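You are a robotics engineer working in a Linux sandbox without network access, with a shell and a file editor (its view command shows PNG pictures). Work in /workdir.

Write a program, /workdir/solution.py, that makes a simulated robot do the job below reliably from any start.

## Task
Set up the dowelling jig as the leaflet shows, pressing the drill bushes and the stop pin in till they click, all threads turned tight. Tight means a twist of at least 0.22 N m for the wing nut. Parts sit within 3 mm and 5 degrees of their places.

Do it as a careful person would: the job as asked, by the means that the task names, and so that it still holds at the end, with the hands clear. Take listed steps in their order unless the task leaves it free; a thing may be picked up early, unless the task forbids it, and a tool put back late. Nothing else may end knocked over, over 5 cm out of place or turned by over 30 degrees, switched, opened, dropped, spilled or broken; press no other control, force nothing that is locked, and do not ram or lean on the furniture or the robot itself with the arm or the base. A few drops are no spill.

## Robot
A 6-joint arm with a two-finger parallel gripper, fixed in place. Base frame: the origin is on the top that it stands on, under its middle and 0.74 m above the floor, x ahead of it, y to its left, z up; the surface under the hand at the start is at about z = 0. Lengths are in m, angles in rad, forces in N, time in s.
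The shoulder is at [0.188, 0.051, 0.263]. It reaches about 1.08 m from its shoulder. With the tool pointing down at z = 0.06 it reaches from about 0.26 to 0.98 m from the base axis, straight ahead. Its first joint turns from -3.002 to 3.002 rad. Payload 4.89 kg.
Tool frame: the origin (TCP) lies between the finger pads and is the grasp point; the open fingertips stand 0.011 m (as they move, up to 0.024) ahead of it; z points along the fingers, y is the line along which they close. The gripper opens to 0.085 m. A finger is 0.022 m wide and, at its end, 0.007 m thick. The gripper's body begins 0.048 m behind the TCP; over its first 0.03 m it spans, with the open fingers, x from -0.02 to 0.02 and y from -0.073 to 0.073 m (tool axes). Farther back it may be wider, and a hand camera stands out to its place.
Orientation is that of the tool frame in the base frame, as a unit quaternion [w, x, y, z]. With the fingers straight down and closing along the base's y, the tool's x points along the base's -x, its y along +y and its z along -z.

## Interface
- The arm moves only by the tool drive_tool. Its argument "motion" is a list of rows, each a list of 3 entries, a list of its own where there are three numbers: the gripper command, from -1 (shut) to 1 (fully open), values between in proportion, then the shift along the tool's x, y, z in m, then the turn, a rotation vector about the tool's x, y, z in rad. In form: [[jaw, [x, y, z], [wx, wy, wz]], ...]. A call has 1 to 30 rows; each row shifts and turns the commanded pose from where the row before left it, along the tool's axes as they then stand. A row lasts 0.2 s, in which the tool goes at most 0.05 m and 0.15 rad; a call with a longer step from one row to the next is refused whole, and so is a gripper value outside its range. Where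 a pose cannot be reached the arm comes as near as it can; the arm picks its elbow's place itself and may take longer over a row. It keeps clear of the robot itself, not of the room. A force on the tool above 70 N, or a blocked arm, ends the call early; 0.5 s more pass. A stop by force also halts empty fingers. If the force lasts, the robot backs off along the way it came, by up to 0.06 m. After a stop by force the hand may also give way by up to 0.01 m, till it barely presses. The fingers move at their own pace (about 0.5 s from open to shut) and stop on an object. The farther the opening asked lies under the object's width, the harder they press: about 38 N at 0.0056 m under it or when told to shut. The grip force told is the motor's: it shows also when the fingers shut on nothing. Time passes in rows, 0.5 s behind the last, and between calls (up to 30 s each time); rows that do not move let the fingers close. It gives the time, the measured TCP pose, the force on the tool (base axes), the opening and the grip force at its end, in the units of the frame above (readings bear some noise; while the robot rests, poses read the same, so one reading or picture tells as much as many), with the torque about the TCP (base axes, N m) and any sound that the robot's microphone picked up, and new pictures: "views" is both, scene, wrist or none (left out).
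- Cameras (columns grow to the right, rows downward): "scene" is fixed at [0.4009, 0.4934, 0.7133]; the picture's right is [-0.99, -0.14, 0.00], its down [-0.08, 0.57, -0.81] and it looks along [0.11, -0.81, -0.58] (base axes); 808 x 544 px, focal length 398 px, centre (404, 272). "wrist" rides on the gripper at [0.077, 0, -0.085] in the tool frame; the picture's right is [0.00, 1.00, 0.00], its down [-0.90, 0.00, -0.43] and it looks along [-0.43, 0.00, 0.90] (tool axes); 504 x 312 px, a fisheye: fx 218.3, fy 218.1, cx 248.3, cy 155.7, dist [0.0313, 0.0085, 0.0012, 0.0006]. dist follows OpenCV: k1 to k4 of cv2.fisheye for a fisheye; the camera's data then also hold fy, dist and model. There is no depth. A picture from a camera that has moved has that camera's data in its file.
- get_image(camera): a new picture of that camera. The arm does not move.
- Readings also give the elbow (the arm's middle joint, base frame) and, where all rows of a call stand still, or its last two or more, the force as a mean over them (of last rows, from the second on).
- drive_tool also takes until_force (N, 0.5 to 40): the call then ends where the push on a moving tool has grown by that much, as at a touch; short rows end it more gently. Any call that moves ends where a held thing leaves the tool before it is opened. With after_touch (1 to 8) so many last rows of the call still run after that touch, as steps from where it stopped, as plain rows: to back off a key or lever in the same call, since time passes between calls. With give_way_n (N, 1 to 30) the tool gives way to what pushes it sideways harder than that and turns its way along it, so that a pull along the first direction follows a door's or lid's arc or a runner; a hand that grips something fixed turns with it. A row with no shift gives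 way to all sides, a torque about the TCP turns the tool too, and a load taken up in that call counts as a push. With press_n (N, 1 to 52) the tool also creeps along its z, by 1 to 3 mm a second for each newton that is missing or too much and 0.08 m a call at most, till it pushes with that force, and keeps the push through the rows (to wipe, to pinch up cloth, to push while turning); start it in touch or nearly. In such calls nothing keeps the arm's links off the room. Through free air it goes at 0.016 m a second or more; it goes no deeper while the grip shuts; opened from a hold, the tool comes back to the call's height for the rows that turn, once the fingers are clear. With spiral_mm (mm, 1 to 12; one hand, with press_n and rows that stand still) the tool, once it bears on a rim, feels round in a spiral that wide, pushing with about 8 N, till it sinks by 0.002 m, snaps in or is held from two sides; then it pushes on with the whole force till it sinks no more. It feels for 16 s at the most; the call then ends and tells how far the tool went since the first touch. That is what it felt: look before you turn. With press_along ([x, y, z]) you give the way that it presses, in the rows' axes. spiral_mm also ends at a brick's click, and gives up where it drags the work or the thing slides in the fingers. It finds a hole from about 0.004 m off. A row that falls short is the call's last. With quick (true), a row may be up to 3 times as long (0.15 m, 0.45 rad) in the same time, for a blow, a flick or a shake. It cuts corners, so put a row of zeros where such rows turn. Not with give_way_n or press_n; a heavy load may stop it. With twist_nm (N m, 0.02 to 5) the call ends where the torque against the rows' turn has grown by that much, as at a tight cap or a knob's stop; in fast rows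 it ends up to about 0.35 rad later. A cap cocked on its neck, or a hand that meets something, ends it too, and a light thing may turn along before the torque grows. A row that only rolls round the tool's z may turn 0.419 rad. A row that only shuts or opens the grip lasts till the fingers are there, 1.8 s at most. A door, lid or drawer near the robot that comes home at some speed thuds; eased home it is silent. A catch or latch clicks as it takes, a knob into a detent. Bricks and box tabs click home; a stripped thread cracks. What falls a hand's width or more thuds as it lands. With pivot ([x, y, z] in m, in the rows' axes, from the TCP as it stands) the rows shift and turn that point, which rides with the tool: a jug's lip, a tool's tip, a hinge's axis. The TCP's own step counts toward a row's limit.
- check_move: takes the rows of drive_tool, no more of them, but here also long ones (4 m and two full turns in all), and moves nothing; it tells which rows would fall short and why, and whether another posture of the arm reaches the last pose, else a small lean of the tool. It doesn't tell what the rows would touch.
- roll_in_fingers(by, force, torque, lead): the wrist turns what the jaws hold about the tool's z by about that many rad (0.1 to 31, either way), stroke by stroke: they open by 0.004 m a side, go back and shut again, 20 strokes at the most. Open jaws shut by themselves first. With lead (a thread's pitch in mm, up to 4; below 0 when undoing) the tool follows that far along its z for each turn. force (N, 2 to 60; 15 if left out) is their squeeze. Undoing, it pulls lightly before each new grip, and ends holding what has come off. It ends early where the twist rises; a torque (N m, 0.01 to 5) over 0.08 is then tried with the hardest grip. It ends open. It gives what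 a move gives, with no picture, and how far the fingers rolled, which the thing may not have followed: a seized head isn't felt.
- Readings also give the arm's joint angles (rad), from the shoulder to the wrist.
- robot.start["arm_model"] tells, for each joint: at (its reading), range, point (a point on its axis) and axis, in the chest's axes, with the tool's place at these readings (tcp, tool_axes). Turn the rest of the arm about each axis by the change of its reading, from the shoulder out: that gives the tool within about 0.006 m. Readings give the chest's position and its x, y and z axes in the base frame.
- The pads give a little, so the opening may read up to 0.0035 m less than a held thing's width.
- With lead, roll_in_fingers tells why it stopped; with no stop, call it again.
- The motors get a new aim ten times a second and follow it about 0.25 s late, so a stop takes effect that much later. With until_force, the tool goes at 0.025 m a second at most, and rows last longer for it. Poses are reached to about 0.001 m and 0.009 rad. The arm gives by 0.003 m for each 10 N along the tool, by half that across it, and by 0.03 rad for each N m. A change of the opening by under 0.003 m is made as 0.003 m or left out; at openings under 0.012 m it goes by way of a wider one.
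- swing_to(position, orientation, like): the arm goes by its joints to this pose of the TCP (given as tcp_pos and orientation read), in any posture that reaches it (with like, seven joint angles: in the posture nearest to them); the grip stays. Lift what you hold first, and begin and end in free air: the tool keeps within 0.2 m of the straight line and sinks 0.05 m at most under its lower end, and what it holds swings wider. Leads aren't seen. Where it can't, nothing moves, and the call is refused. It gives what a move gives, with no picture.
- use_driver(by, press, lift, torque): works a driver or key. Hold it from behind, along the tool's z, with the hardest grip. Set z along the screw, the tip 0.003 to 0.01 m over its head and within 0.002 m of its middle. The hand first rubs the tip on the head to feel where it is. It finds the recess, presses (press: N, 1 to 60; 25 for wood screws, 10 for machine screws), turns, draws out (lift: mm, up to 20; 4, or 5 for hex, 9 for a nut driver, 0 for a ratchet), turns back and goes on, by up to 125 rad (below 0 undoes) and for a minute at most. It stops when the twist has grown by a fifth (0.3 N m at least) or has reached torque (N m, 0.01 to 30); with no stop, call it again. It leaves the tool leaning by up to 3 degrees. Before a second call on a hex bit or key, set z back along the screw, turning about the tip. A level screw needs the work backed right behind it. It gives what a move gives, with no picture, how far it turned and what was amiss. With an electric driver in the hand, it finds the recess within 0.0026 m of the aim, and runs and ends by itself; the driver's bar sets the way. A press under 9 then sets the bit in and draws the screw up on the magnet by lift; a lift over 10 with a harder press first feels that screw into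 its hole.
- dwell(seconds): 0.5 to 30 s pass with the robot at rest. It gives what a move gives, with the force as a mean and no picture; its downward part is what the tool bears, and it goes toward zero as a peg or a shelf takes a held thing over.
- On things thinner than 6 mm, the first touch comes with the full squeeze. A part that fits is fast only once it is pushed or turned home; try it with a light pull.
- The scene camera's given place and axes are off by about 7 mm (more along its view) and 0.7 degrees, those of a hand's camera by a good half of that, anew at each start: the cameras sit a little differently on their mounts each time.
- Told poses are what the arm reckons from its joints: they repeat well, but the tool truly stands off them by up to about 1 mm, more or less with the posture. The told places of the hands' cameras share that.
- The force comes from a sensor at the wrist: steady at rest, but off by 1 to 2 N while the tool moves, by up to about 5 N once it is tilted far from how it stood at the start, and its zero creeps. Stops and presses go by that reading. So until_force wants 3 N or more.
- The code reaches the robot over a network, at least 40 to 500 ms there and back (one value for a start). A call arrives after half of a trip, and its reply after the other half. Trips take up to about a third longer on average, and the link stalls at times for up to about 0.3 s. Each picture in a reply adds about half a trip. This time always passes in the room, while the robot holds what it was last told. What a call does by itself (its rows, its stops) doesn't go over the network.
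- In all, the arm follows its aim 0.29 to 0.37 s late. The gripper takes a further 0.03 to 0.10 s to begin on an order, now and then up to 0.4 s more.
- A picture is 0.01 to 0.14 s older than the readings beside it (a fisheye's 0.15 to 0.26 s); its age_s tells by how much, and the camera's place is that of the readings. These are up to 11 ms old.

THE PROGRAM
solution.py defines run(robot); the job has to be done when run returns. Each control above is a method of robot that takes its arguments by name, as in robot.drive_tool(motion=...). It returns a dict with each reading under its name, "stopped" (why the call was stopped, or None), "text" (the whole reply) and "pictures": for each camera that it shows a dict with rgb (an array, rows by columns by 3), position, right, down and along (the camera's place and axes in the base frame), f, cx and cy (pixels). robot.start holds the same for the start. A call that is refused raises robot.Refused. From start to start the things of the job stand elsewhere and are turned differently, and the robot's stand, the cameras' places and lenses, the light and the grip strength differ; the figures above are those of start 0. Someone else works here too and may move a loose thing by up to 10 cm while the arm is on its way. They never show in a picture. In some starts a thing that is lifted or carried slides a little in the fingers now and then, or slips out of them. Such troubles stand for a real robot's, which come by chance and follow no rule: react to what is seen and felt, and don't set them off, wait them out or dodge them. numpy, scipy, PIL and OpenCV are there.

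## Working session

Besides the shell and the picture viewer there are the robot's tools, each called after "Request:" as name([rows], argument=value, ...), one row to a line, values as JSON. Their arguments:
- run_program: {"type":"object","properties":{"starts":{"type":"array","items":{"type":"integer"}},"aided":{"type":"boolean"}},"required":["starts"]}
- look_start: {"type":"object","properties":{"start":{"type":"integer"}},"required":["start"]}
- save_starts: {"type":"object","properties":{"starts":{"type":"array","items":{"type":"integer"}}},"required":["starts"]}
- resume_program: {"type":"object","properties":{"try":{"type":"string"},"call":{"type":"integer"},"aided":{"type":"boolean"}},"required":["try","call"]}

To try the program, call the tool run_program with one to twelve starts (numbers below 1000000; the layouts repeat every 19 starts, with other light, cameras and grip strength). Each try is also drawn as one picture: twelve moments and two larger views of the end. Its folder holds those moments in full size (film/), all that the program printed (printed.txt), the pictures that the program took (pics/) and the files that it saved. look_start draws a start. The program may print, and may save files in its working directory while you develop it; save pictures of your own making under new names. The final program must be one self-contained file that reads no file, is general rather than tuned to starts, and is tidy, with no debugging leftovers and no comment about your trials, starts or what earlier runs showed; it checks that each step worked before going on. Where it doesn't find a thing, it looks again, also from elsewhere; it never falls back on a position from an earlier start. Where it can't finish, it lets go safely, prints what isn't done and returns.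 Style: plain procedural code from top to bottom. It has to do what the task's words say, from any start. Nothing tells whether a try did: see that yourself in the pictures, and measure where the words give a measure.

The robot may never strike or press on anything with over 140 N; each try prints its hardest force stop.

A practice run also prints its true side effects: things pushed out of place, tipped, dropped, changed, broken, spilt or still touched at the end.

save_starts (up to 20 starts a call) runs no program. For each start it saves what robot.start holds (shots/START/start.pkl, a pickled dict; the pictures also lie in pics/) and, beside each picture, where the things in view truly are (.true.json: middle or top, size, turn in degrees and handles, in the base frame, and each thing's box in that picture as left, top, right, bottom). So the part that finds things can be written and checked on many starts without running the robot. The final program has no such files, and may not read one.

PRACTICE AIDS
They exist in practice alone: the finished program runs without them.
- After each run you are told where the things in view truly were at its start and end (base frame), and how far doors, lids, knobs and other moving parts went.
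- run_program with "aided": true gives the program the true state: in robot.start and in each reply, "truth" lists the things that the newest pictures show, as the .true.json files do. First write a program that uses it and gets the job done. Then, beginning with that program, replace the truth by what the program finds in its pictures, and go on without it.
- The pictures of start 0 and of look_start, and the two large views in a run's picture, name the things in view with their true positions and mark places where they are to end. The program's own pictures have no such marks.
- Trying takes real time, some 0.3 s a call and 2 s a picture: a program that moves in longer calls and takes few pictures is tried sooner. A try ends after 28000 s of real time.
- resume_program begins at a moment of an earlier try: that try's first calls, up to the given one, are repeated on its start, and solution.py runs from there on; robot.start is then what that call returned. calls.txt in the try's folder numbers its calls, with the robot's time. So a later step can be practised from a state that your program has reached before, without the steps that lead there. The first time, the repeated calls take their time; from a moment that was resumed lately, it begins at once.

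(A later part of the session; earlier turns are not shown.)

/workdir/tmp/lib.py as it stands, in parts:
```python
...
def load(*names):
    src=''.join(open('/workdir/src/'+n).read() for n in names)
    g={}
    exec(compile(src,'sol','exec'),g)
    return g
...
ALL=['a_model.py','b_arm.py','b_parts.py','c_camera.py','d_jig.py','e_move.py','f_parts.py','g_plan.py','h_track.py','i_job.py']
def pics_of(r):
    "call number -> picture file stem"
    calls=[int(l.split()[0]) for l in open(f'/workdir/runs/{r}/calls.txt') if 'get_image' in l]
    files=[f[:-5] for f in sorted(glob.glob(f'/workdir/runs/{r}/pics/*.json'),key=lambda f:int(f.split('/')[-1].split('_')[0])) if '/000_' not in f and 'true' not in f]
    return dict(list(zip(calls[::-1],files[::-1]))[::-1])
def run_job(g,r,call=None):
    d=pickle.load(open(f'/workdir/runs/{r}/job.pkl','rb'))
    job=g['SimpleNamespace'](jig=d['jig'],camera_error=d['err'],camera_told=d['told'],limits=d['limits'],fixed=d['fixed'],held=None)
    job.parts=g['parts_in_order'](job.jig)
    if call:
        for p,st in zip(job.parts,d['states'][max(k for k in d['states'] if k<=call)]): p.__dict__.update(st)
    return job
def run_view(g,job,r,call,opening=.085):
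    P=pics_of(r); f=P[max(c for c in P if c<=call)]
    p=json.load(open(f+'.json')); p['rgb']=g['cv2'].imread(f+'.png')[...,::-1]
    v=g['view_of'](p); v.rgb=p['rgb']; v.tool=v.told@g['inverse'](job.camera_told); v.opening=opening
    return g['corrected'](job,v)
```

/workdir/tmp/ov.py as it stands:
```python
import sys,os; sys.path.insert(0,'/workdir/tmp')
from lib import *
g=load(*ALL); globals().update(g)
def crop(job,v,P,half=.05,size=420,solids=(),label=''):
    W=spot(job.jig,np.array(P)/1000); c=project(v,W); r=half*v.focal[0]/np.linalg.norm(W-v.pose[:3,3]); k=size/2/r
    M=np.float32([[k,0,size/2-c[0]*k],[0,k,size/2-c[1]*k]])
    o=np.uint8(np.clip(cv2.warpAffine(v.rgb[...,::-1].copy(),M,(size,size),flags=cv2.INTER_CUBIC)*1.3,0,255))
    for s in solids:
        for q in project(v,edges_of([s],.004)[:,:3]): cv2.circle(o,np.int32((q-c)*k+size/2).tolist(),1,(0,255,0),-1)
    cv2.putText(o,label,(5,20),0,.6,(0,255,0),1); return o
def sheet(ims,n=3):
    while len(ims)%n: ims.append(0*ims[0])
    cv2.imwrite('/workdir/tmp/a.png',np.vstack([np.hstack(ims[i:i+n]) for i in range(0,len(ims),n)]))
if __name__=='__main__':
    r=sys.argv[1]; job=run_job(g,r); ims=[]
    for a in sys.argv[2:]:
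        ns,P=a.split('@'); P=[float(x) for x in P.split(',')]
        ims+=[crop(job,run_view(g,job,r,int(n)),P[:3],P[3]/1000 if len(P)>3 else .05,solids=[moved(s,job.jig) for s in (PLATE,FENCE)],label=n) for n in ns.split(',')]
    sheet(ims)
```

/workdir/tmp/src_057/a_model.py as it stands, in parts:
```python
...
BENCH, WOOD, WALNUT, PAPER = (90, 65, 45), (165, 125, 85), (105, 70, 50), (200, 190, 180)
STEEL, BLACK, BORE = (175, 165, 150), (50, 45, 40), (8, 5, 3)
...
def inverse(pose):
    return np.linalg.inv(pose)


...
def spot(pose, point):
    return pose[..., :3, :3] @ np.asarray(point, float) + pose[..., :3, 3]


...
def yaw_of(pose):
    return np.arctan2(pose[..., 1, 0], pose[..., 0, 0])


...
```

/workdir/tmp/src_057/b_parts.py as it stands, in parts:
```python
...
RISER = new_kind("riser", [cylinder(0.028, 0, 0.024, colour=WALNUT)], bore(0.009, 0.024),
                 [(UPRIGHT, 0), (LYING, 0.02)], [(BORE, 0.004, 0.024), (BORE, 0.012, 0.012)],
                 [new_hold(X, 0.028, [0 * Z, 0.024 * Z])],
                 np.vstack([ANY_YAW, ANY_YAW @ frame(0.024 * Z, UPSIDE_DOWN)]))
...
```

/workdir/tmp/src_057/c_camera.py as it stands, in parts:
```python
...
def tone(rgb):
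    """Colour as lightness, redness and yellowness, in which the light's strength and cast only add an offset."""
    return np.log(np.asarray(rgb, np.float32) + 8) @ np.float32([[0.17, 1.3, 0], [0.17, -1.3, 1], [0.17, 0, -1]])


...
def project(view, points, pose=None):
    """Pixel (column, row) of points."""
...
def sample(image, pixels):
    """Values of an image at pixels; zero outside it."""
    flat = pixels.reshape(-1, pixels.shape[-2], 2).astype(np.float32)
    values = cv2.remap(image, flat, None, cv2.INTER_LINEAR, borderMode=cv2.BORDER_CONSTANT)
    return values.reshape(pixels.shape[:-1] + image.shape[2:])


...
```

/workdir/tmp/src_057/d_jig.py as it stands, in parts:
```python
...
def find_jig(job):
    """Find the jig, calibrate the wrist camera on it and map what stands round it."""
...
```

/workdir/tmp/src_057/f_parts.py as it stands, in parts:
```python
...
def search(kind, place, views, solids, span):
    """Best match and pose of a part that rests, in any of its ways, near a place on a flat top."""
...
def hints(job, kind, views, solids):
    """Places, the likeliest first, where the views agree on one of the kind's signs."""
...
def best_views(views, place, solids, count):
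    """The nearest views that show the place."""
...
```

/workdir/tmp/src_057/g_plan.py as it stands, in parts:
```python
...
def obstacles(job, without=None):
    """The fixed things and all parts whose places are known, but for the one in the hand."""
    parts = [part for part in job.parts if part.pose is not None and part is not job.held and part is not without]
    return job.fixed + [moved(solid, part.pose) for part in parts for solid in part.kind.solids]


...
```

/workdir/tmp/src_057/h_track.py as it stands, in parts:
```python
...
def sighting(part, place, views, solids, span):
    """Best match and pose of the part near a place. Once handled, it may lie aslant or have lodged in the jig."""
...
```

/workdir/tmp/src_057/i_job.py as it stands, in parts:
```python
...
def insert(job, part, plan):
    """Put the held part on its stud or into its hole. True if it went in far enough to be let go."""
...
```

Request:
run_program(starts=[13301,13309,13310,13312,13313,13314,13316,13318,13317,13307,13308,13300])

```text
start 13301: the program ran to its end; ended at 1348 s after 667 calls; force stops 0; side effects: none; picture: runs/057_start13301/film.png
truly, at the start (base frame, m): jig riser middle [0.811, -0.352, 0.012], turned 19.0 degrees; jig riser middle [0.676, -0.279, 0.012], turned -152.0 degrees; guide bar middle [0.707, -0.184, 0.011], turned -46.0 degrees; red drill bush middle [0.365, 0.012, 0.012], turned 153.0 degrees; yellow drill bush middle [0.348, -0.204, 0.013], turned -52.0 degrees; blue drill bush middle [0.289, -0.139, 0.016], turned -154.0 degrees; stop pin middle [0.493, -0.014, 0.009], turned 19.0 degrees; wing nut middle [0.928, -0.459, 0.009], turned -172.0 degrees; wing nut middle [0.707, -0.462, 0.009], turned -68.0 degrees
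truly, at the end (base frame, m): jig riser middle [0.452, -0.241, 0.03], turned 17.0 degrees; jig riser middle [0.606, -0.397, 0.03], turned -150.0 degrees; guide bar middle [0.529, -0.319, 0.053], turned 135.0 degrees; red drill bush middle [0.563, -0.354, 0.06], turned 30.0 degrees; yellow drill bush middle [0.529, -0.319, 0.06], turned -14.0 degrees; blue drill bush middle [0.495, -0.285, 0.06], turned -150.0 degrees; stop pin middle [0.612, -0.322, 0.023], turned 15.0 degrees; wing nut middle [0.451, -0.242, 0.075], turned -54.0 degrees; wing nut middle [0.607, -0.397, 0.075], turned -160.0 degrees; jig leaflet middle [0.295, -0.363, 0.133], turned 132.0 degrees
The jig is set up.

start 13309: the program ran to its end; ended at 1212 s after 669 calls; force stops 0; side effects: none; picture: runs/057_start13309/film.png
truly, at the start (base frame, m): jig riser middle [0.941, -0.01, 0.012], turned 134.0 degrees; jig riser middle [0.786, -0.289, 0.012], turned 94.0 degrees; guide bar middle [0.541, 0.033, 0.011], turned 168.0 degrees; red drill bush middle [0.203, -0.12, 0.012], turned -64.0 degrees; yellow drill bush middle [0.25, -0.3, 0.013], turned 91.0 degrees; blue drill bush middle [0.42, -0.25, 0.016], turned 158.0 degrees; stop pin middle [0.428, -0.087, 0.009], turned 60.0 degrees; wing nut middle [0.814, -0.085, 0.009], turned -123.0 degrees; wing nut middle [0.64, -0.283, 0.009], turned -47.0 degrees; jig leaflet middle [0.584, -0.478, 0.133], turned 173.0 degrees
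truly, at the end (base frame, m): jig riser middle [0.711, -0.202, 0.03], turned 118.0 degrees; jig riser middle [0.49, -0.202, 0.03], turned 78.0 degrees; guide bar middle [0.6, -0.202, 0.053], turned 180.0 degrees; red drill bush middle [0.648, -0.202, 0.06], turned 91.0 degrees; yellow drill bush middle [0.6, -0.202, 0.06], turned 135.0 degrees; blue drill bush middle [0.552, -0.202, 0.06], turned 179.0 degrees; stop pin middle [0.66, -0.145, 0.023], turned 15.0 degrees; wing nut middle [0.49, -0.202, 0.075], turned -116.0 degrees; wing nut middle [0.71, -0.202, 0.075], turned -146.0 degrees; jig leaflet middle [0.584, -0.478, 0.133], turned 173.0 degrees
The jig is set up.

start 13310: the program ran to its end; ended at 1463 s after 830 calls; force stops 0; side effects: none; picture: runs/057_start13310/film.png
truly, at the start (base frame, m): jig riser middle [0.49, -0.105, 0.012], turned -108.0 degrees; jig riser middle [0.865, -0.106, 0.012], turned -157.0 degrees; guide bar middle [0.577, -0.156, 0.011], turned 0.0 degrees; red drill bush middle [0.356, -0.42, 0.012], turned -78.0 degrees; yellow drill bush middle [0.369, -0.076, 0.013], turned -67.0 degrees; blue drill bush middle [0.54, -0.4, 0.016], turned -33.0 degrees; stop pin middle [0.643, -0.091, 0.009], turned 122.0 degrees; wing nut middle [0.93, -0.388, 0.009], turned 123.0 degrees; wing nut middle [0.926, -0.277, 0.009], turned -156.0 degrees
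truly, at the end (base frame, m): jig riser middle [0.71, -0.302, 0.03], turned 13.0 degrees; jig riser middle [0.49, -0.302, 0.03], turned 166.0 degrees; guide bar middle [0.6, -0.302, 0.053], turned -180.0 degrees; red drill bush middle [0.648, -0.302, 0.06], turned 105.0 degrees; yellow drill bush middle [0.6, -0.302, 0.06], turned 123.0 degrees; blue drill bush middle [0.552, -0.302, 0.06], turned -19.0 degrees; stop pin middle [0.66, -0.245, 0.023], turned 30.0 degrees; wing nut middle [0.71, -0.302, 0.075], turned 41.0 degrees; wing nut middle [0.49, -0.302, 0.075], turned 169.0 degrees; jig leaflet middle [0.656, -0.541, 0.133], turned 178.0 degrees
The jig is set up.

start 13312: the program ran to its end; ended at 1426 s after 777 calls; force stops 0; side effects: none; picture: runs/057_start13312/film.png
truly, at the start (base frame, m): jig riser middle [0.375, -0.068, 0.012], turned 80.0 degrees; jig riser middle [0.406, -0.135, 0.012], turned -69.0 degrees; guide bar middle [0.563, -0.542, 0.011], turned 153.0 degrees; red drill bush middle [0.491, -0.366, 0.012], turned 132.0 degrees; yellow drill bush middle [0.83, -0.441, 0.013], turned -151.0 degrees; blue drill bush middle [0.791, -0.351, 0.016], turned 85.0 degrees; stop pin middle [0.776, -0.6, 0.009], turned 165.0 degrees; wing nut middle [0.34, -0.23, 0.009], turned 85.0 degrees; wing nut middle [0.416, -0.245, 0.009], turned 17.0 degrees
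truly, at the end (base frame, m): guide bar middle [0.603, -0.246, 0.053], turned -45.0 degrees; red drill bush middle [0.569, -0.212, 0.06], turned -90.0 degrees; yellow drill bush middle [0.603, -0.246, 0.06], turned -163.0 degrees; blue drill bush middle [0.636, -0.28, 0.06], turned 71.0 degrees; stop pin middle [0.52, -0.244, 0.023], turned -116.0 degrees; wing nut middle [0.68, -0.324, 0.075], turned 79.0 degrees; wing nut middle [0.525, -0.168, 0.075], turned 169.0 degrees; jig leaflet middle [0.706, -0.015, 0.133], turned -34.0 degrees
The jig is set up.

start 13313: the program ran to its end; ended at 1194 s after 702 calls; force stops 0; side effects: none; picture: runs/057_start13313/film.png
truly, at the start (base frame, m): jig riser middle [0.334, 0.104, 0.012], turned -155.0 degrees; jig riser middle [0.408, -0.162, 0.012], turned -179.0 degrees; guide bar middle [0.486, -0.371, 0.011], turned -50.0 degrees; red drill bush middle [0.647, -0.459, 0.012], turned 36.0 degrees; yellow drill bush middle [0.648, -0.098, 0.013], turned 77.0 degrees; blue drill bush middle [0.849, -0.318, 0.016], turned 117.0 degrees; stop pin middle [0.751, -0.512, 0.009], turned -70.0 degrees; wing nut middle [0.283, -0.264, 0.009], turned -67.0 degrees; wing nut middle [0.483, 0.018, 0.009], turned -78.0 degrees; jig leaflet middle [0.793, 0.008, 0.133], turned -36.0 degrees; layout dye tin middle [0.721, 0.195, 0.568], turned -43.0 degrees; dry lube tin middle [0.603, 0.314, 0.603], turned -48.0 degrees
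truly, at the end (base frame, m): jig riser middle [0.525, -0.097, 0.03], turned -169.0 degrees; guide bar middle [0.603, -0.176, 0.053], turned -45.0 degrees; red drill bush middle [0.569, -0.142, 0.06], turned -75.0 degrees; yellow drill bush middle [0.603, -0.176, 0.06], turned -105.0 degrees; blue drill bush middle [0.637, -0.21, 0.06], turned 106.0 degrees; stop pin middle [0.52, -0.173, 0.023], turned -75.0 degrees; wing nut middle [0.68, -0.253, 0.075], turned -175.0 degrees; wing nut middle [0.525, -0.098, 0.075], turned 168.0 degrees; jig leaflet middle [0.793, 0.008, 0.133], turned -36.0 degrees
The jig is set up.

start 13314: the program ran to its end; ended at 1186 s after 677 calls; force stops 0; side effects: none; picture: runs/057_start13314/film.png
truly, at the start (base frame, m): jig riser middle [1.026, -0.184, 0.012], turned 68.0 degrees; jig riser middle [0.861, -0.256, 0.012], turned -137.0 degrees; guide bar middle [0.654, -0.007, 0.011], turned -2.0 degrees; red drill bush middle [0.591, -0.096, 0.012], turned -68.0 degrees; yellow drill bush middle [0.405, -0.437, 0.013], turned -135.0 degrees; blue drill bush middle [0.361, -0.349, 0.016], turned -41.0 degrees; stop pin middle [0.482, -0.083, 0.009], turned -99.0 degrees; wing nut middle [0.94, -0.291, 0.009], turned 167.0 degrees; wing nut middle [0.629, -0.152, 0.009], turned -169.0 degrees
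truly, at the end (base frame, m): jig riser middle [0.71, -0.252, 0.03], turned 59.0 degrees; jig riser middle [0.49, -0.253, 0.03], turned -164.0 degrees; guide bar middle [0.6, -0.252, 0.053], turned -180.0 degrees; red drill bush middle [0.648, -0.252, 0.06], turned 105.0 degrees; yellow drill bush middle [0.6, -0.252, 0.06], turned 100.0 degrees; blue drill bush middle [0.552, -0.252, 0.06], turned -9.0 degrees; stop pin middle [0.66, -0.195, 0.023], turned 30.0 degrees; wing nut middle [0.49, -0.252, 0.075], turned 39.0 degrees; wing nut middle [0.71, -0.252, 0.075], turned 96.0 degrees; jig leaflet middle [0.719, -0.49, 0.133], turned -171.0 degrees
The jig is set up.

start 13316: the program ran to its end; ended at 1146 s after 665 calls; force stops 0; side effects: none; picture: runs/057_start13316/film.png
truly, at the start (base frame, m): jig riser middle [0.686, -0.264, 0.012], turned -54.0 degrees; jig riser middle [0.981, -0.057, 0.012], turned 129.0 degrees; guide bar middle [0.757, 0.079, 0.011], turned -174.0 degrees; red drill bush middle [0.367, 0.054, 0.012], turned -116.0 degrees; yellow drill bush middle [0.383, -0.303, 0.013], turned -37.0 degrees; blue drill bush middle [0.44, 0.042, 0.016], turned -61.0 degrees; stop pin middle [0.414, -0.147, 0.009], turned -77.0 degrees; wing nut middle [1.036, -0.21, 0.009], turned -72.0 degrees; wing nut middle [0.827, -0.068, 0.009], turned 54.0 degrees
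truly, at the end (base frame, m): jig riser middle [0.49, -0.152, 0.03], turned -60.0 degrees; jig riser middle [0.709, -0.152, 0.03], turned 112.0 degrees; guide bar middle [0.6, -0.152, 0.053], turned -180.0 degrees; red drill bush middle [0.648, -0.152, 0.06], turned 58.0 degrees; yellow drill bush middle [0.6, -0.152, 0.06], turned 136.0 degrees; blue drill bush middle [0.552, -0.152, 0.06], turned -74.0 degrees; stop pin middle [0.66, -0.095, 0.023], turned 121.0 degrees; wing nut middle [0.71, -0.152, 0.075], turned -54.0 degrees; wing nut middle [0.49, -0.152, 0.075], turned -55.0 degrees; jig leaflet middle [0.686, -0.419, 0.133], turned 177.0 degrees
The jig is set up.

start 13318: the program ran to its end; ended at 1357 s after 753 calls; force stops 0; side effects: none; picture: runs/057_start13318/film.png
truly, at the start (base frame, m): jig riser middle [0.656, -0.112, 0.012], turned -81.0 degrees; jig riser middle [0.783, -0.124, 0.012], turned -12.0 degrees; guide bar middle [0.545, 0.026, 0.011], turned 93.0 degrees; red drill bush middle [0.476, -0.067, 0.012], turned -93.0 degrees; yellow drill bush middle [0.4, -0.363, 0.013], turned -57.0 degrees; blue drill bush middle [0.34, -0.422, 0.016], turned -91.0 degrees; stop pin middle [0.404, -0.064, 0.009], turned 33.0 degrees; wing nut middle [0.798, -0.291, 0.009], turned -92.0 degrees; wing nut middle [0.661, -0.332, 0.009], turned 160.0 degrees; jig leaflet middle [0.599, -0.52, 0.133], turned 173.0 degrees; layout dye tin middle [0.728, -0.598, 0.568], turned -178.0 degrees
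truly, at the end (base frame, m): jig riser middle [0.66, -0.252, 0.03], turned -67.0 degrees; jig riser middle [0.44, -0.252, 0.03], turned -44.0 degrees; guide bar middle [0.549, -0.252, 0.053], turned -180.0 degrees; red drill bush middle [0.597, -0.252, 0.06], turned 119.0 degrees; yellow drill bush middle [0.549, -0.252, 0.06], turned -44.0 degrees; blue drill bush middle [0.501, -0.252, 0.06], turned -70.0 degrees; stop pin middle [0.61, -0.195, 0.023], turned 46.0 degrees; wing nut middle [0.66, -0.252, 0.075], turned -41.0 degrees; wing nut middle [0.44, -0.252, 0.075], turned 141.0 degrees; jig leaflet middle [0.599, -0.52, 0.133], turned 173.0 degrees
The jig is set up.

start 13317: the program ran to its end; ended at 1350 s after 771 calls; force stops 0; side effects: none; picture: runs/057_start13317/film.png
truly, at the start (base frame, m): jig riser middle [0.394, -0.754, 0.012], turned 169.0 degrees; jig riser middle [0.426, -0.812, 0.012], turned 90.0 degrees; guide bar middle [0.353, -0.503, 0.011], turned -44.0 degrees; red drill bush middle [-0.057, -0.407, 0.012], turned 59.0 degrees; yellow drill bush middle [0.342, -0.348, 0.013], turned 49.0 degrees; blue drill bush middle [0.095, -0.233, 0.016], turned -153.0 degrees; stop pin middle [0.127, -0.592, 0.009], turned 104.0 degrees; wing nut middle [0.352, -0.421, 0.009], turned -69.0 degrees; wing nut middle [0.488, -0.464, 0.009], turned 159.0 degrees
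truly, at the end (base frame, m): jig riser middle [0.324, -0.681, 0.03], turned 163.0 degrees; jig riser middle [0.169, -0.525, 0.03], turned 62.0 degrees; guide bar middle [0.246, -0.603, 0.053], turned 135.0 degrees; red drill bush middle [0.28, -0.637, 0.06], turned 121.0 degrees; yellow drill bush middle [0.246, -0.603, 0.06], turned 90.0 degrees; blue drill bush middle [0.212, -0.569, 0.06], turned -16.0 degrees; stop pin middle [0.329, -0.605, 0.023], turned -31.0 degrees; wing nut middle [0.324, -0.68, 0.075], turned 5.0 degrees; wing nut middle [0.169, -0.525, 0.075], turned -127.0 degrees; jig leaflet middle [0.153, -0.859, 0.133], turned 123.0 degrees
The jig is set up.

start 13307: the program ran to its end; ended at 1201 s after 648 calls; force stops 0; side effects: none; picture: runs/057_start13307/film.png
truly, at the start (base frame, m): jig riser middle [0.478, 0.055, 0.012], turned -63.0 degrees; jig riser middle [0.297, -0.084, 0.012], turned 51.0 degrees; guide bar middle [0.515, -0.185, 0.011], turned -176.0 degrees; red drill bush middle [0.719, -0.229, 0.012], turned -66.0 degrees; yellow drill bush middle [0.792, 0.045, 0.013], turned -149.0 degrees; blue drill bush middle [0.874, 0.042, 0.016], turned -55.0 degrees; stop pin middle [0.941, -0.195, 0.009], turned 27.0 degrees; wing nut middle [0.411, 0.055, 0.009], turned -147.0 degrees; wing nut middle [0.368, -0.308, 0.009], turned 113.0 degrees
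truly, at the end (base frame, m): jig riser middle [0.49, -0.048, 0.03], turned -77.0 degrees; jig riser middle [0.71, -0.049, 0.03], turned 91.0 degrees; guide bar middle [0.599, -0.048, 0.053], turned 0.0 degrees; red drill bush middle [0.551, -0.048, 0.06], turned -79.0 degrees; yellow drill bush middle [0.599, -0.048, 0.06], turned -45.0 degrees; blue drill bush middle [0.647, -0.049, 0.06], turned -72.0 degrees; stop pin middle [0.54, -0.105, 0.023], turned -25.0 degrees; wing nut middle [0.49, -0.048, 0.075], turned 151.0 degrees; wing nut middle [0.71, -0.048, 0.075], turned 111.0 degrees; jig leaflet middle [0.5, 0.228, 0.133], turned 6.0 degrees
The jig is set up.

start 13308: the program ran to its end; ended at 1219 s after 708 calls; force stops 0; side effects: none; picture: runs/057_start13308/film.png
truly, at the start (base frame, m): jig riser middle [0.394, 0.073, 0.012], turned 168.0 degrees; jig riser middle [0.295, -0.212, 0.012], turned 77.0 degrees; guide bar middle [0.439, -0.368, 0.011], turned -81.0 degrees; red drill bush middle [0.683, -0.348, 0.012], turned 19.0 degrees; yellow drill bush middle [0.792, -0.397, 0.02], turned -178.0 degrees; blue drill bush middle [0.724, -0.556, 0.016], turned -55.0 degrees; stop pin middle [0.746, -0.487, 0.009], turned 45.0 degrees; wing nut middle [0.246, -0.117, 0.009], turned 53.0 degrees; wing nut middle [0.407, -0.009, 0.009], turned -77.0 degrees
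truly, at the end (base frame, m): jig riser middle [0.68, -0.253, 0.03], turned 166.0 degrees; jig riser middle [0.525, -0.097, 0.03], turned 112.0 degrees; guide bar middle [0.603, -0.175, 0.053], turned -45.0 degrees; red drill bush middle [0.569, -0.141, 0.06], turned -105.0 degrees; yellow drill bush middle [0.603, -0.175, 0.06], turned -166.0 degrees; blue drill bush middle [0.637, -0.209, 0.06], turned -43.0 degrees; stop pin middle [0.52, -0.173, 0.023], turned -90.0 degrees; wing nut middle [0.68, -0.253, 0.075], turned 35.0 degrees; wing nut middle [0.525, -0.098, 0.075], turned -100.0 degrees; jig leaflet middle [0.738, 0.027, 0.133], turned -33.0 degrees
The jig is set up.

start 13300: the program ran to its end; ended at 517 s after 333 calls; force stops 0; side effects: none; picture: runs/057_start13300/film.png
truly, at the start (base frame, m): jig riser middle [0.739, -0.314, 0.012], turned 135.0 degrees; jig riser middle [0.807, -0.18, 0.012], turned 9.0 degrees; guide bar middle [0.656, 0.046, 0.011], turned -57.0 degrees; red drill bush middle [0.497, -0.006, 0.012], turned 10.0 degrees; yellow drill bush middle [0.427, 0.005, 0.013], turned -18.0 degrees; blue drill bush middle [0.361, -0.118, 0.016], turned 166.0 degrees; stop pin middle [0.474, -0.283, 0.009], turned -37.0 degrees; wing nut middle [0.877, -0.036, 0.009], turned 55.0 degrees; wing nut middle [0.781, -0.12, 0.009], turned -139.0 degrees
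truly, at the end (base frame, m): jig riser middle [0.661, -0.202, 0.03], turned 137.0 degrees; jig riser middle [0.488, -0.208, 0.032], turned -98.0 degrees; guide bar middle [0.656, 0.046, 0.011], turned -57.0 degrees; red drill bush middle [0.497, -0.006, 0.012], turned 10.0 degrees; yellow drill bush middle [0.427, 0.005, 0.013], turned -18.0 degrees; blue drill bush middle [0.361, -0.118, 0.016], turned 166.0 degrees; stop pin middle [0.474, -0.283, 0.009], turned -37.0 degrees; wing nut middle [0.877, -0.036, 0.009], turned 55.0 degrees; wing nut middle [0.781, -0.12, 0.009], turned -139.0 degrees
Not done: riser, guide bar, wing nut, wing nut, red bush, yellow bush, blue bush, stop pin.
```

View /workdir/runs/057_start13300/film.png

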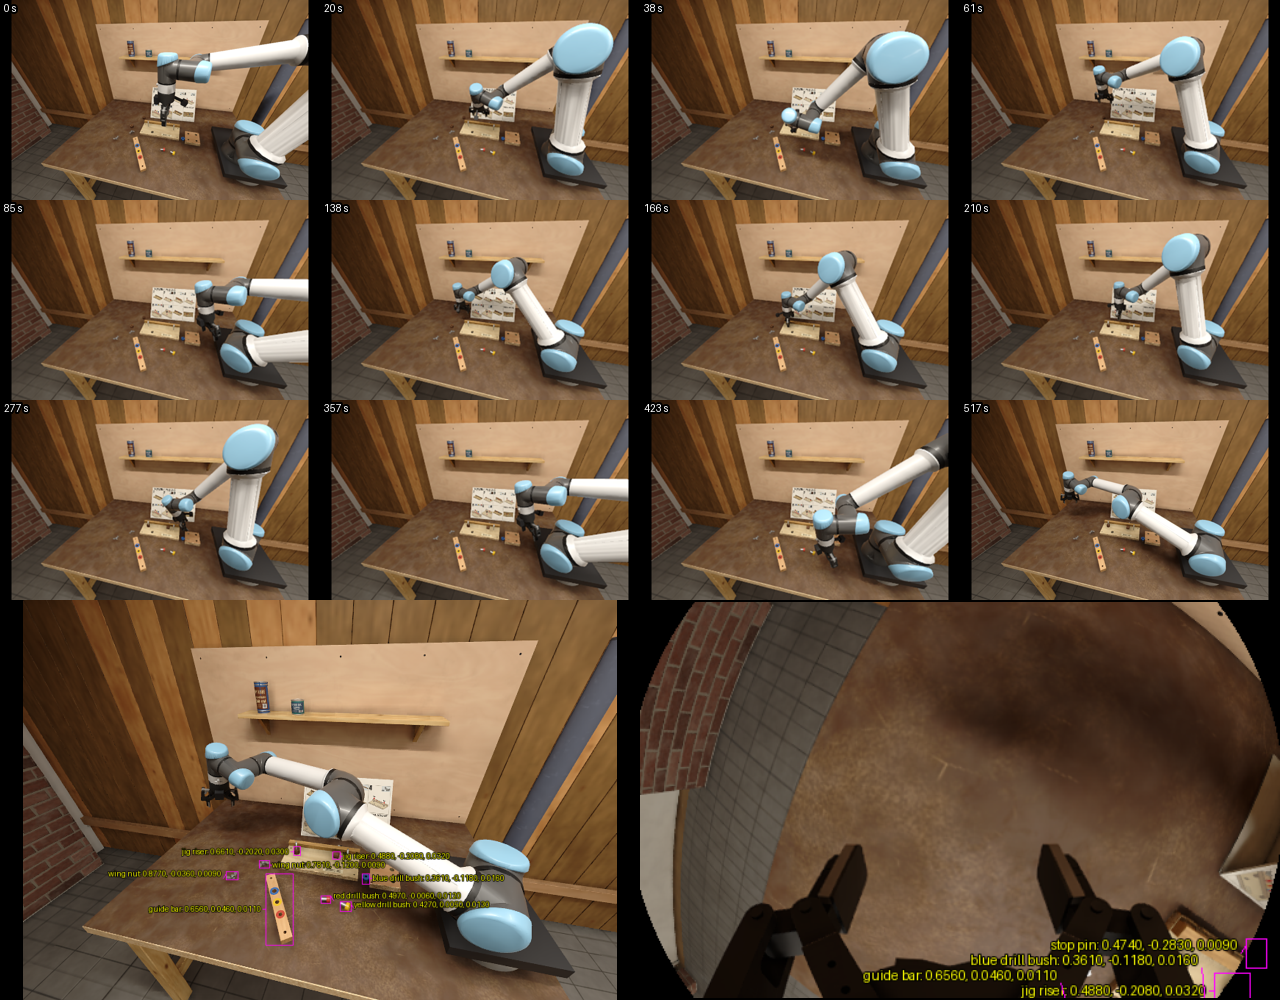

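```bash
cd /workdir; awk 'NR>108{printf "%s:%s ", $1, substr($4,1,3)} END{print ""}' runs/057_start13300/calls.txt; ls runs/057_start13300/pics | grep png | tr '\n' ' '; cat tmp/lib.py
```

```text
109:dri 110:dri 111:dri 112:dri 113:dri 114:get 115:che 116:dri 117:dri 118:dri 119:swi 120:dri 121:get 122:che 123:dri 124:swi 125:dri 126:get 127:che 128:dri 129:swi 130:dri 131:get 132:dri 133:che 134:dri 135:dri 136:dri 137:dri 138:che 139:dri 140:dri 141:dri 142:dri 143:dri 144:che 145:dri 146:swi 147:dri 148:get 149:che 150:dri 151:swi 152:dri 153:get 154:che 155:dri 156:swi 157:dri 158:get 159:che 160:dri 161:swi 162:dri 163:get 164:che 165:dri 166:swi 167:dri 168:get 169:che 170:dri 171:swi 172:dri 173:get 174:che 175:dri 176:swi 177:dri 178:get 179:che 180:dri 181:swi 182:dri 183:get 184:che 185:dri 186:swi 187:dri 188:get 189:che 190:dri 191:swi 192:dri 193:get 194:che 195:dri 196:swi 197:dri 198:get 199:che 200:dri 201:swi 202:dri 203:get 204:che 205:dri 206:swi 207:dri 208:get 209:che 210:dri 211:swi 212:dri 213:get 214:che 215:dri 216:swi 217:dri 218:get 219:che 220:dri 221:swi 222:dri 223:get 224:che 225:dri 226:swi 227:dri 228:get 229:che 230:dri 231:swi 232:dri 233:get 234:che 235:dri 236:dri 237:swi 238:dri 239:get 240:che 241:dri 242:swi 243:dri 244:get 245:che 246:dri 247:swi 248:dri 249:get 250:che 251:dri 252:swi 253:dri 254:get 255:che 256:dri 257:swi 258:dri 259:get 260:che 261:dri 262:swi 263:dri 264:get 265:che 266:dri 267:swi 268:dri 269:get 270:che 271:dri 272:swi 273:dri 274:get 275:che 276:dri 277:swi 278:dri 279:get 280:che 281:dri 282:swi 283:dri 284:get 285:che 286:dri 287:swi 288:dri 289:get 290:che 291:dri 292:swi 293:dri 294:get 295:che 296:dri 297:swi 298:dri 299:get 300:che 301:dri 302:swi 303:dri 304:get 305:che 306:dri 307:swi 308:dri 309:get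 310:che 311:dri 312:swi 313:dri 314:get 315:che 316:dri 317:swi 318:dri 319:get 320:che 321:dri 322:swi 323:dri 324:get 325:che 326:dri 327:swi 328:dri 329:get 330:che 331:dri 332:swi 333:dri 
000_scene.png 000_wrist.png 001_scene.png 003_wrist.png 009_wrist.png 015_wrist.png 021_wrist.png 027_wrist.png 033_wrist.png 039_wrist.png 045_wrist.png 051_wrist.png 057_wrist.png 063_wrist.png 068_wrist.png 074_wrist.png 080_wrist.png 086_wrist.png 092_wrist.png 098_wrist.png 104_wrist.png 113_wrist.png 135_wrist.png 143_wrist.png 148_wrist.png 154_wrist.png 173_wrist.png 178_wrist.png 184_wrist.png 189_wrist.png 195_wrist.png 200_wrist.png 206_wrist.png 211_wrist.png 216_wrist.png 222_wrist.png 228_wrist.png 233_wrist.png 238_wrist.png 243_wrist.png 249_wrist.png 254_wrist.png 259_wrist.png 265_wrist.png 272_wrist.png 278_wrist.png 283_wrist.png 288_wrist.png 294_wrist.png 299_wrist.png 304_wrist.png 310_wrist.png 315_wrist.png 320_wrist.png 325_wrist.png 331_wrist.png 336_wrist.png 341_wrist.png 346_wrist.png 351_wrist.png 357_wrist.png 362_wrist.png 367_wrist.png import sys,pickle,glob,json,time
def load(*names):
    src=''.join(open('/workdir/src/'+n).read() for n in names)
    g={}
    exec(compile(src,'sol','exec'),g)
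    return g
def runs():
    out={}
    for f in sorted(glob.glob('/workdir/runs/01[012]_start*/data.pkl')):
        out[int(f.split('start')[1].split('/')[0])]=f
    return dict(sorted(out.items()))
def truth_pose(g,t):
    np=g['np']; n=t['name']
    kind=g['RISER'] if 'riser' in n else g['BAR'] if 'bar' in n else g['NUT'] if 'nut' in n else g['PIN'] if 'pin' in n else [k for k in g['BUSH_KINDS'] if k.name.split()[0] in n][0] if 'bush' in n else None
    if kind is None: return None,None
    a=np.radians(t['yaw']); Z=g['Z']
    if t['tilt']<45: R=g['about'](Z,a)
    elif kind is g['NUT']: R=g['about'](Z,a)@g['LYING']
    else: R=g['about'](Z,a-np.pi/2)@g['LYING']
    return kind,g['frame'](np.array(t['centre'])-R@kind.middle,R)
def dataset(g,s):
    np=g['np']; d=pickle.load(open(runs()[s],'rb'))
    job=g['SimpleNamespace'](camera_error=d['err'],camera_told=d['told'],jig=d['jig'],leaflet=d['leaflet'],limits=d['limits'],held=None,parts=[])
    job.block=job.jig@g['frame']((.26,-.0285,0))
    box=g['box']; moved=g['moved']
    job.fixed=[moved(x,job.jig) for x in [g['PLATE'],g['FENCE']]+g['STUDS']+[box(-1.5, 1.5, 0.41, 1, 0, 1.5), box(-1.5, 1.5, 0.28, 1, 0.42, 0.72)]]+[moved(g['BLOCK'],job.block),moved(g['LEAFLET'],job.leaflet)]
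    views=[]
    for p,w in d['pics']:
        v=g['view_of'](p); v.tool=v.told@g['inverse'](d['told']); v.opening=w; v.rgb=np.asarray(p['rgb']); views.append(g['corrected'](job,v))
    truth={k:truth_pose(g,t) for k,t in d['truth'].items()}
    truth={k:v for k,v in truth.items() if v[0] is not None}
    return d,job,views,truth
ALL=['a_model.py','b_arm.py','b_parts.py','c_camera.py','d_jig.py','e_move.py','f_parts.py','g_plan.py','h_track.py','i_job.py']
def pics_of(r):
    "call number -> picture file stem"
    calls=[int(l.split()[0]) for l in open(f'/workdir/runs/{r}/calls.txt') if 'get_image' in l]
    files=[f[:-5] for f in sorted(glob.glob(f'/workdir/runs/{r}/pics/*.json'),key=lambda f:int(f.split('/')[-1].split('_')[0])) if '/000_' not in f and 'true' not in f]
    return dict(list(zip(calls[::-1],files[::-1]))[::-1])
def run_job(g,r,call=None):
    d=pickle.load(open(f'/workdir/runs/{r}/job.pkl','rb'))
    job=g['SimpleNamespace'](jig=d['jig'],camera_error=d['err'],camera_told=d['told'],limits=d['limits'],fixed=d['fixed'],held=None)
    job.parts=g['parts_in_order'](job.jig)
    if call:
        for p,st in zip(job.parts,d['states'][max(k for k in d['states'] if k<=call)]): p.__dict__.update(st)
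    return job
def run_view(g,job,r,call,opening=.085):
    P=pics_of(r); f=P[max(c for c in P if c<=call)]
    p=json.load(open(f+'.json')); p['rgb']=g['cv2'].imread(f+'.png')[...,::-1]
    v=g['view_of'](p); v.rgb=p['rgb']; v.tool=v.told@g['inverse'](job.camera_told); v.opening=opening
    return g['corrected'](job,v)
```

```bash
cd /workdir && cat > tmp/mkjob.py <<'EOF'
"Rebuild job.pkl for a try of the final build from its pictures."
import sys; sys.path.insert(0,'/workdir/tmp')
from lib import *
g=load(*ALL); globals().update(g)
for r in sys.argv[1:]:
    ref=pickle.load(open('/workdir/runs/051_start11400/job.pkl','rb'))
    job=SimpleNamespace(camera_told=ref['told'],limits=ref['limits'],reply={'joint angles':[1]*7})
    P=pics_of(r); calls=iter(sorted(P))
    def pic(f):
        p=json.load(open(f+'.json')); p['rgb']=cv2.imread(f+'.png')[...,::-1]; return p
    job.robot=SimpleNamespace(get_image=lambda camera:{'pictures':{'scene':pic(P[next(calls)])}})
    g['snap']=lambda job:run_view(g,job,r,next(calls)); g['look']=lambda job,*a,**k:run_view(g,job,r,next(calls))
    print(r,find_jig(job),job.jig[:2,3],np.degrees(yaw_of(job.jig)))
    pickle.dump(dict(jig=job.jig,err=job.camera_error,told=job.camera_told,limits=job.limits,fixed=job.fixed,states={}),open(f'/workdir/runs/{r}/job.pkl','wb'))
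EOF
python3 tmp/mkjob.py 057_start13300 && python3 tmp/ov.py 057_start13300 148,153,158,163,168,173,178,183,188@62,30,32
```

```text
057_start13300 True [ 0.55035243 -0.17775653] 179.95445248445617
```

View /workdir/tmp/a.png

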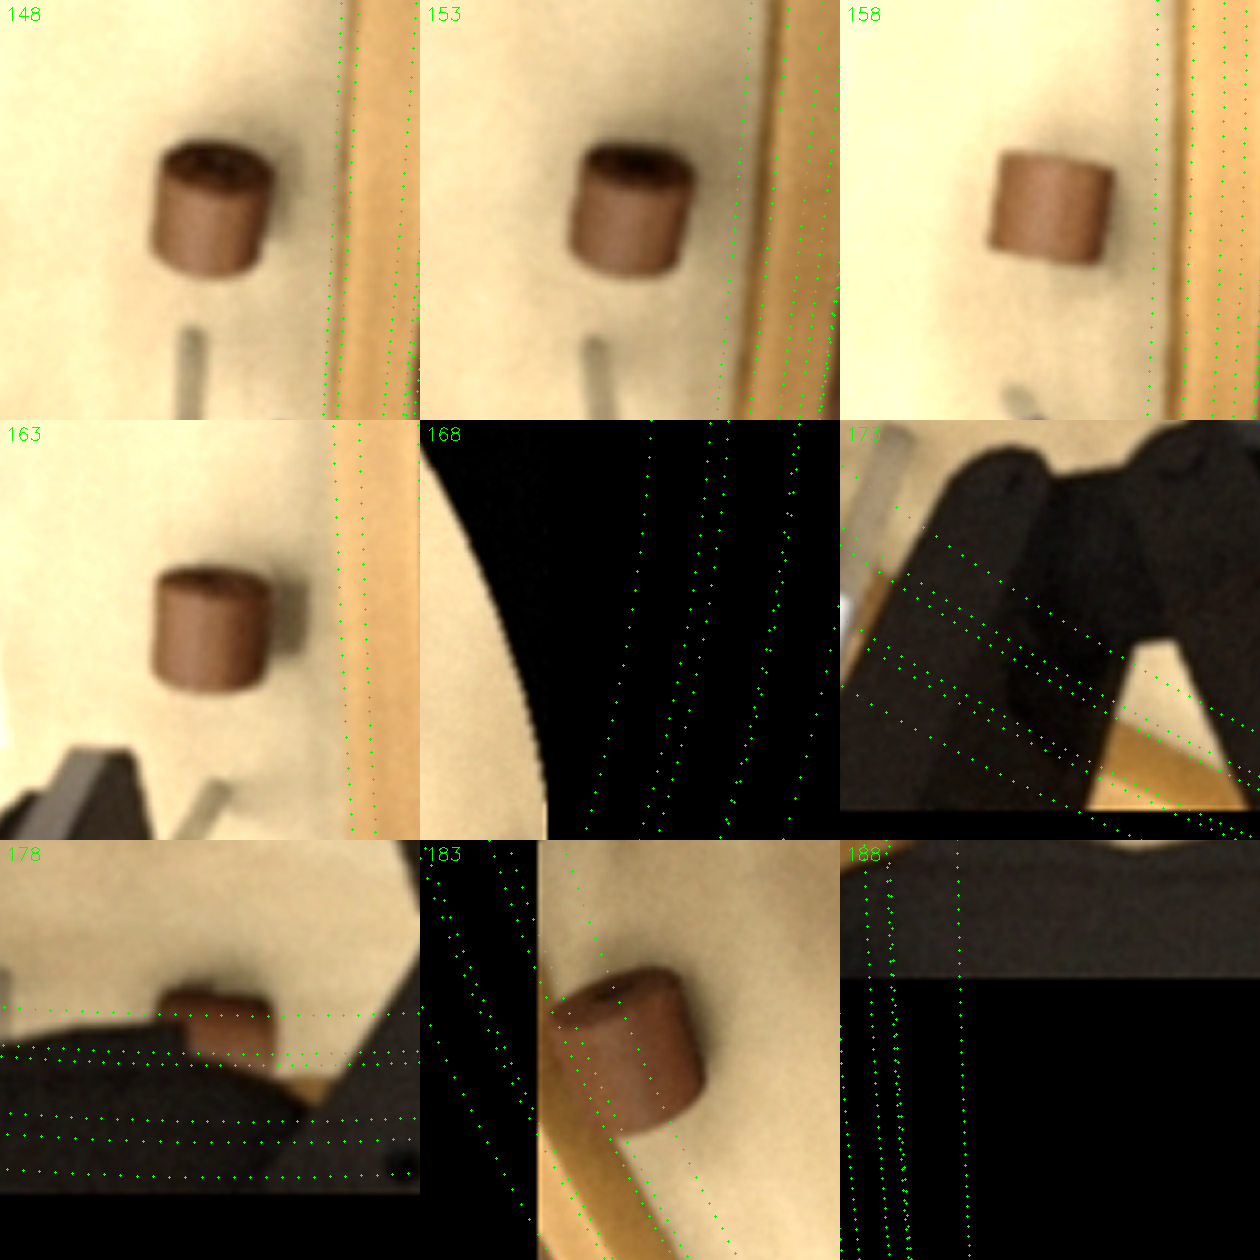

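```bash
cd /workdir && cat > tmp/t_r.py <<'EOF'
import sys; sys.path.insert(0,'/workdir/tmp')
from lib import *
g=load(*ALL); globals().update(g); np.set_printoptions(precision=2,suppress=True)
r='057_start13300'; job=run_job(g,r); J=inverse(job.jig)
job.parts[0].pose=job.parts[0].seat; part=job.parts[1]; part.in_hand=np.eye(4)
solids=obstacles(job,part); true=np.array([.488,-.208,.018])
for calls in ([153,158,163],[c for c in pics_of(r) if 186<c<226],[c for c in pics_of(r) if 238<c<320]):
    views=[run_view(g,job,r,c) for c in calls]
    hs=hints(job,RISER,views,solids); d=[np.linalg.norm((h-true)[:2]) for h in hs]
    print(calls,len(hs),[(i,round(x*1000)) for i,x in enumerate(d) if x<.03])
    s,p=search(RISER,true,best_views(views,true,solids,3),solids,.018); print(s,spot(p,RISER.middle)*1000,p[2,2])
    for i,x in enumerate(d):
        if x<.03:
            s,p=sighting(part,hs[i],best_views(views,hs[i],solids,3),solids,.018); print('  ',i,hs[i]*1000,s)
print(tone(BORE)-tone(BENCH),tone(WALNUT)-tone(WOOD),tone(WALNUT)-tone(BENCH))
v=run_view(g,job,r,158); print(sample(v.tone,project(v,np.array([true+Z*.02,true+Y*.04,true+Y*.14]))),tone([WALNUT,WOOD,BENCH]))
EOF
python3 tmp/t_r.py
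```

```text
[153, 158, 163] 219 [(25, 17), (33, 15), (45, 12), (47, 25)]
0.527320758365225 [ 488.59 -208.04   32.  ] 2.2204460492503123e-16
   25 [ 490.31 -225.21   18.  ] 0.5273419698648668
   33 [ 502.83 -207.72   18.  ] 0.5275883963362515
   45 [ 480.32 -217.7    18.  ] 0.5275523378608847
   47 [ 500.31 -230.22   18.  ] 0.5275113547596249
[188, 193, 198, 203, 208, 213, 218, 223] 405 [(18, 15), (52, 20), (60, 23), (88, 20)]
0.4702930717244193 [ 488.54 -207.69   32.  ] 2.2204460492503126e-16
   18 [ 490.32 -222.71   18.  ] 0.46990376676985046
   52 [ 485.31 -227.7    18.  ] 0.4702870159985793
   60 [ 465.33 -205.19   18.  ] 0.457146509107015
   88 [ 507.82 -212.72   18.  ] 0.4699125263953996
[239, 244, 249, 254, 259, 264, 269, 274, 279, 284, 289, 294, 299, 304, 309, 314, 319] 443 [(38, 22), (39, 15), (138, 23), (331, 15)]
0.457197557911952 [ 488.15 -208.06   32.  ] 2.2204460492503128e-16
   38 [ 490.31 -230.21   18.  ] 0.5135771787966322
   39 [ 502.83 -207.72   18.  ] 0.48781405324677496
   138 [ 465.33 -207.69   18.  ] 0.4554392427762879
   331 [ 502.83 -205.22   18.  ] 0.4886519949085447
[-0.87 -0.11 -0.15] [-0.24  0.14 -0.06] [ 0.05  0.1  -0.02]
[[2.38 0.41 0.32]
 [2.7  0.14 0.25]
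 [2.46 0.23 0.18]] [[2.23 0.48 0.3 ]
 [2.48 0.34 0.36]
 [2.18 0.38 0.32]]
```

```bash
cd /workdir && for r in 7608 7610 7614 7616; do echo == $r $(ls runs/043_start$r/pics | wc -l); grep -v "  \. {" runs/043_start$r/log.txt | tail -14 | cut -c1-170; done
```

```text
== 7608 368
1243  2029s    candidates stop pin 5  
1253  2068s    inspect stop pin 0.39 n2 J[ 267.2 -127.    19. ] tilt 180 | err [-42.1 -25.8 -52. ] true tilt 89
1253  2068s   plan_grasp stop pin direct False hold 0 tilt 45/135 open 12  
1264  2088s   pick stop pin True J[ 266.8 -126.9   78.7] tilt 180 | err [-0.3  0.5 -0.3] true tilt 180 sc 0.42
1269  2094s    carried True J[  29.6 -169.5   73.3] tilt 105 | err [-0.2  0.   0.3] true tilt 105
1274  2102s   set_down stop pin None J[  29.9 -169.7   13.8] tilt 105 | err [-2.1  0.6  4.8] true tilt 90 
1284  2110s    inspect stop pin 0.42 n2 J[  31.5 -169.1    9. ] tilt 90 | err [-0.5 -0.1  0. ] true tilt 90
1284  2110s   plan_grasp stop pin direct True hold 0 tilt 30/60 open 12  
1296  2129s   pick stop pin True J[  31.3 -168.7   68.8] tilt 90 | err [-0.5  0.4 -0.2] true tilt 90 sc 0.43
1301  2135s    carried True J[-59.4 -32.9  53.4] tilt 0 | err [ 0.4 -0.4  0.4] true tilt 0
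1305  2147s   insert stop pin True J[-60.4 -33.5  28.9] tilt 1 | err [ 0.3 -0.1  0.9] true tilt 1 
1317  2168s    press_on stop pin True J[-60.4 -33.5  28.9] tilt 1 | err [-0.7 -0.1  5.9] true tilt 0 
1317  2168s   press_home stop pin True J[-60. -33.  23.] tilt 0 | err [-0.1 -0.1 -0. ] true tilt 0 
1317  2168s  fit stop pin True J[-60. -33.  23.] tilt 0 | err [-0.1 -0.1 -0. ] true tilt 0 
== 7610 690
2002  3974s    LET FALL 0.13
2005  3977s    fell J[ -46.1 -172.1   66.7] tilt 88 | err [-31.7  60.2  57.7] true tilt 90
2005  3977s    carried False held False
2005  3977s   insert stop pin False J[ -46.1 -172.1   66.7] tilt 88 | err [-31.7  60.2  57.7] true tilt 90 
2013  3986s    inspect stop pin 0.00 n0 no pose
2028  3998s    candidates stop pin 1  
2038  4012s    inspect stop pin 0.46 n2 J[ -77.5 -111.9    9. ] tilt 90 | err [-0.4 -0.1  0. ] true tilt 90
2038  4012s   plan_grasp stop pin direct True hold 0 tilt 30/60 open 12  
2050  4034s   pick stop pin True J[ -77.1 -112.4   69. ] tilt 90 | err [0.1 0.5 0. ] true tilt 90 sc 0.43
2055  4040s    carried True J[-60.  -32.5  52.9] tilt 0 | err [ 0.9  0.5 -0.1] true tilt 0
2059  4052s   insert stop pin True J[-60.2 -34.1  28.2] tilt 1 | err [ 0.2  0.1 -0.8] true tilt 2 
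2071  4076s    press_on stop pin True J[-60.2 -34.1  28.2] tilt 1 | err [0.2 1.1 5.2] true tilt 0 
2071  4076s   press_home stop pin True J[-60. -33.  23.] tilt 0 | err [-0.1  0.1  0. ] true tilt 0 
2071  4076s  fit stop pin True J[-60. -33.  23.] tilt 0 | err [-0.1  0.1  0. ] true tilt 0 
== 7614 312
1005  1766s    LET FALL 0.38
1008  1770s    fell J[  51.  -110.2   62.9] tilt 77 | err [ 50.1 -62.3  53.9] true tilt 90
1008  1770s    carried False held False
1008  1770s   insert stop pin False J[  51.  -110.2   62.9] tilt 77 | err [ 50.1 -62.3  53.9] true tilt 90 
1016  1779s    inspect stop pin 0.00 n0 no pose
1031  1791s    candidates stop pin 3  
1041  1832s    inspect stop pin 0.43 n2 J[ 101.6 -172.4    9. ] tilt 90 | err [-0.6 -0.3  0. ] true tilt 90
1041  1832s   plan_grasp stop pin direct True hold 0 tilt 45/45 open 12  
1053  1850s   pick stop pin True J[ 101.5 -172.3   68.7] tilt 90 | err [-0.5 -0.4 -0.3] true tilt 90 sc 0.44
1058  1855s    carried True J[-60.6 -33.1  53.5] tilt 0 | err [-0.2 -0.3  0.5] true tilt 0
1061  1860s   insert stop pin True J[-60.  -33.3  30.3] tilt 0 | err [ 0.2 -0.1  0.3] true tilt 0 
1073  1882s    press_on stop pin True J[-60.  -33.3  30.3] tilt 0 | err [ 0.2 -0.1  7.3] true tilt 1 
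1073  1882s   press_home stop pin True J[-60. -33.  23.] tilt 0 | err [ 0.2 -0.4  0. ] true tilt 1 
1073  1882s  fit stop pin True J[-60. -33.  23.] tilt 0 | err [ 0.2 -0.4  0. ] true tilt 1 
== 7616 140
 175   294s    fell J[-35.7 103.9 113.4] tilt 0 | err [-74.2 -79.5  83.4] true tilt 0
 175   294s    carried False held False
 175   294s   insert riser False J[-35.7 103.9 113.4] tilt 0 | err [-74.2 -79.5  83.4] true tilt 0 
 188   311s    inspect riser 0.00 n0 no pose
 203   326s    candidates riser 5  
 218   367s    inspect riser 0.27 n3 J[ 52.7 158.7  14. ] tilt 90 | err [-0.5  0.7  0. ] true tilt 90
 235   399s    inspect riser 0.00 n0 no pose
 240   406s    inspect riser 0.00 n0 no pose
 280   454s    candidates riser 0  
 356   579s    candidates riser 2  
 361   617s    inspect riser 0.00 n0 no pose
 366   622s    inspect riser 0.00 n0 no pose
 366   622s   locate riser False no pose 
 366   622s  fit riser False no pose 
```

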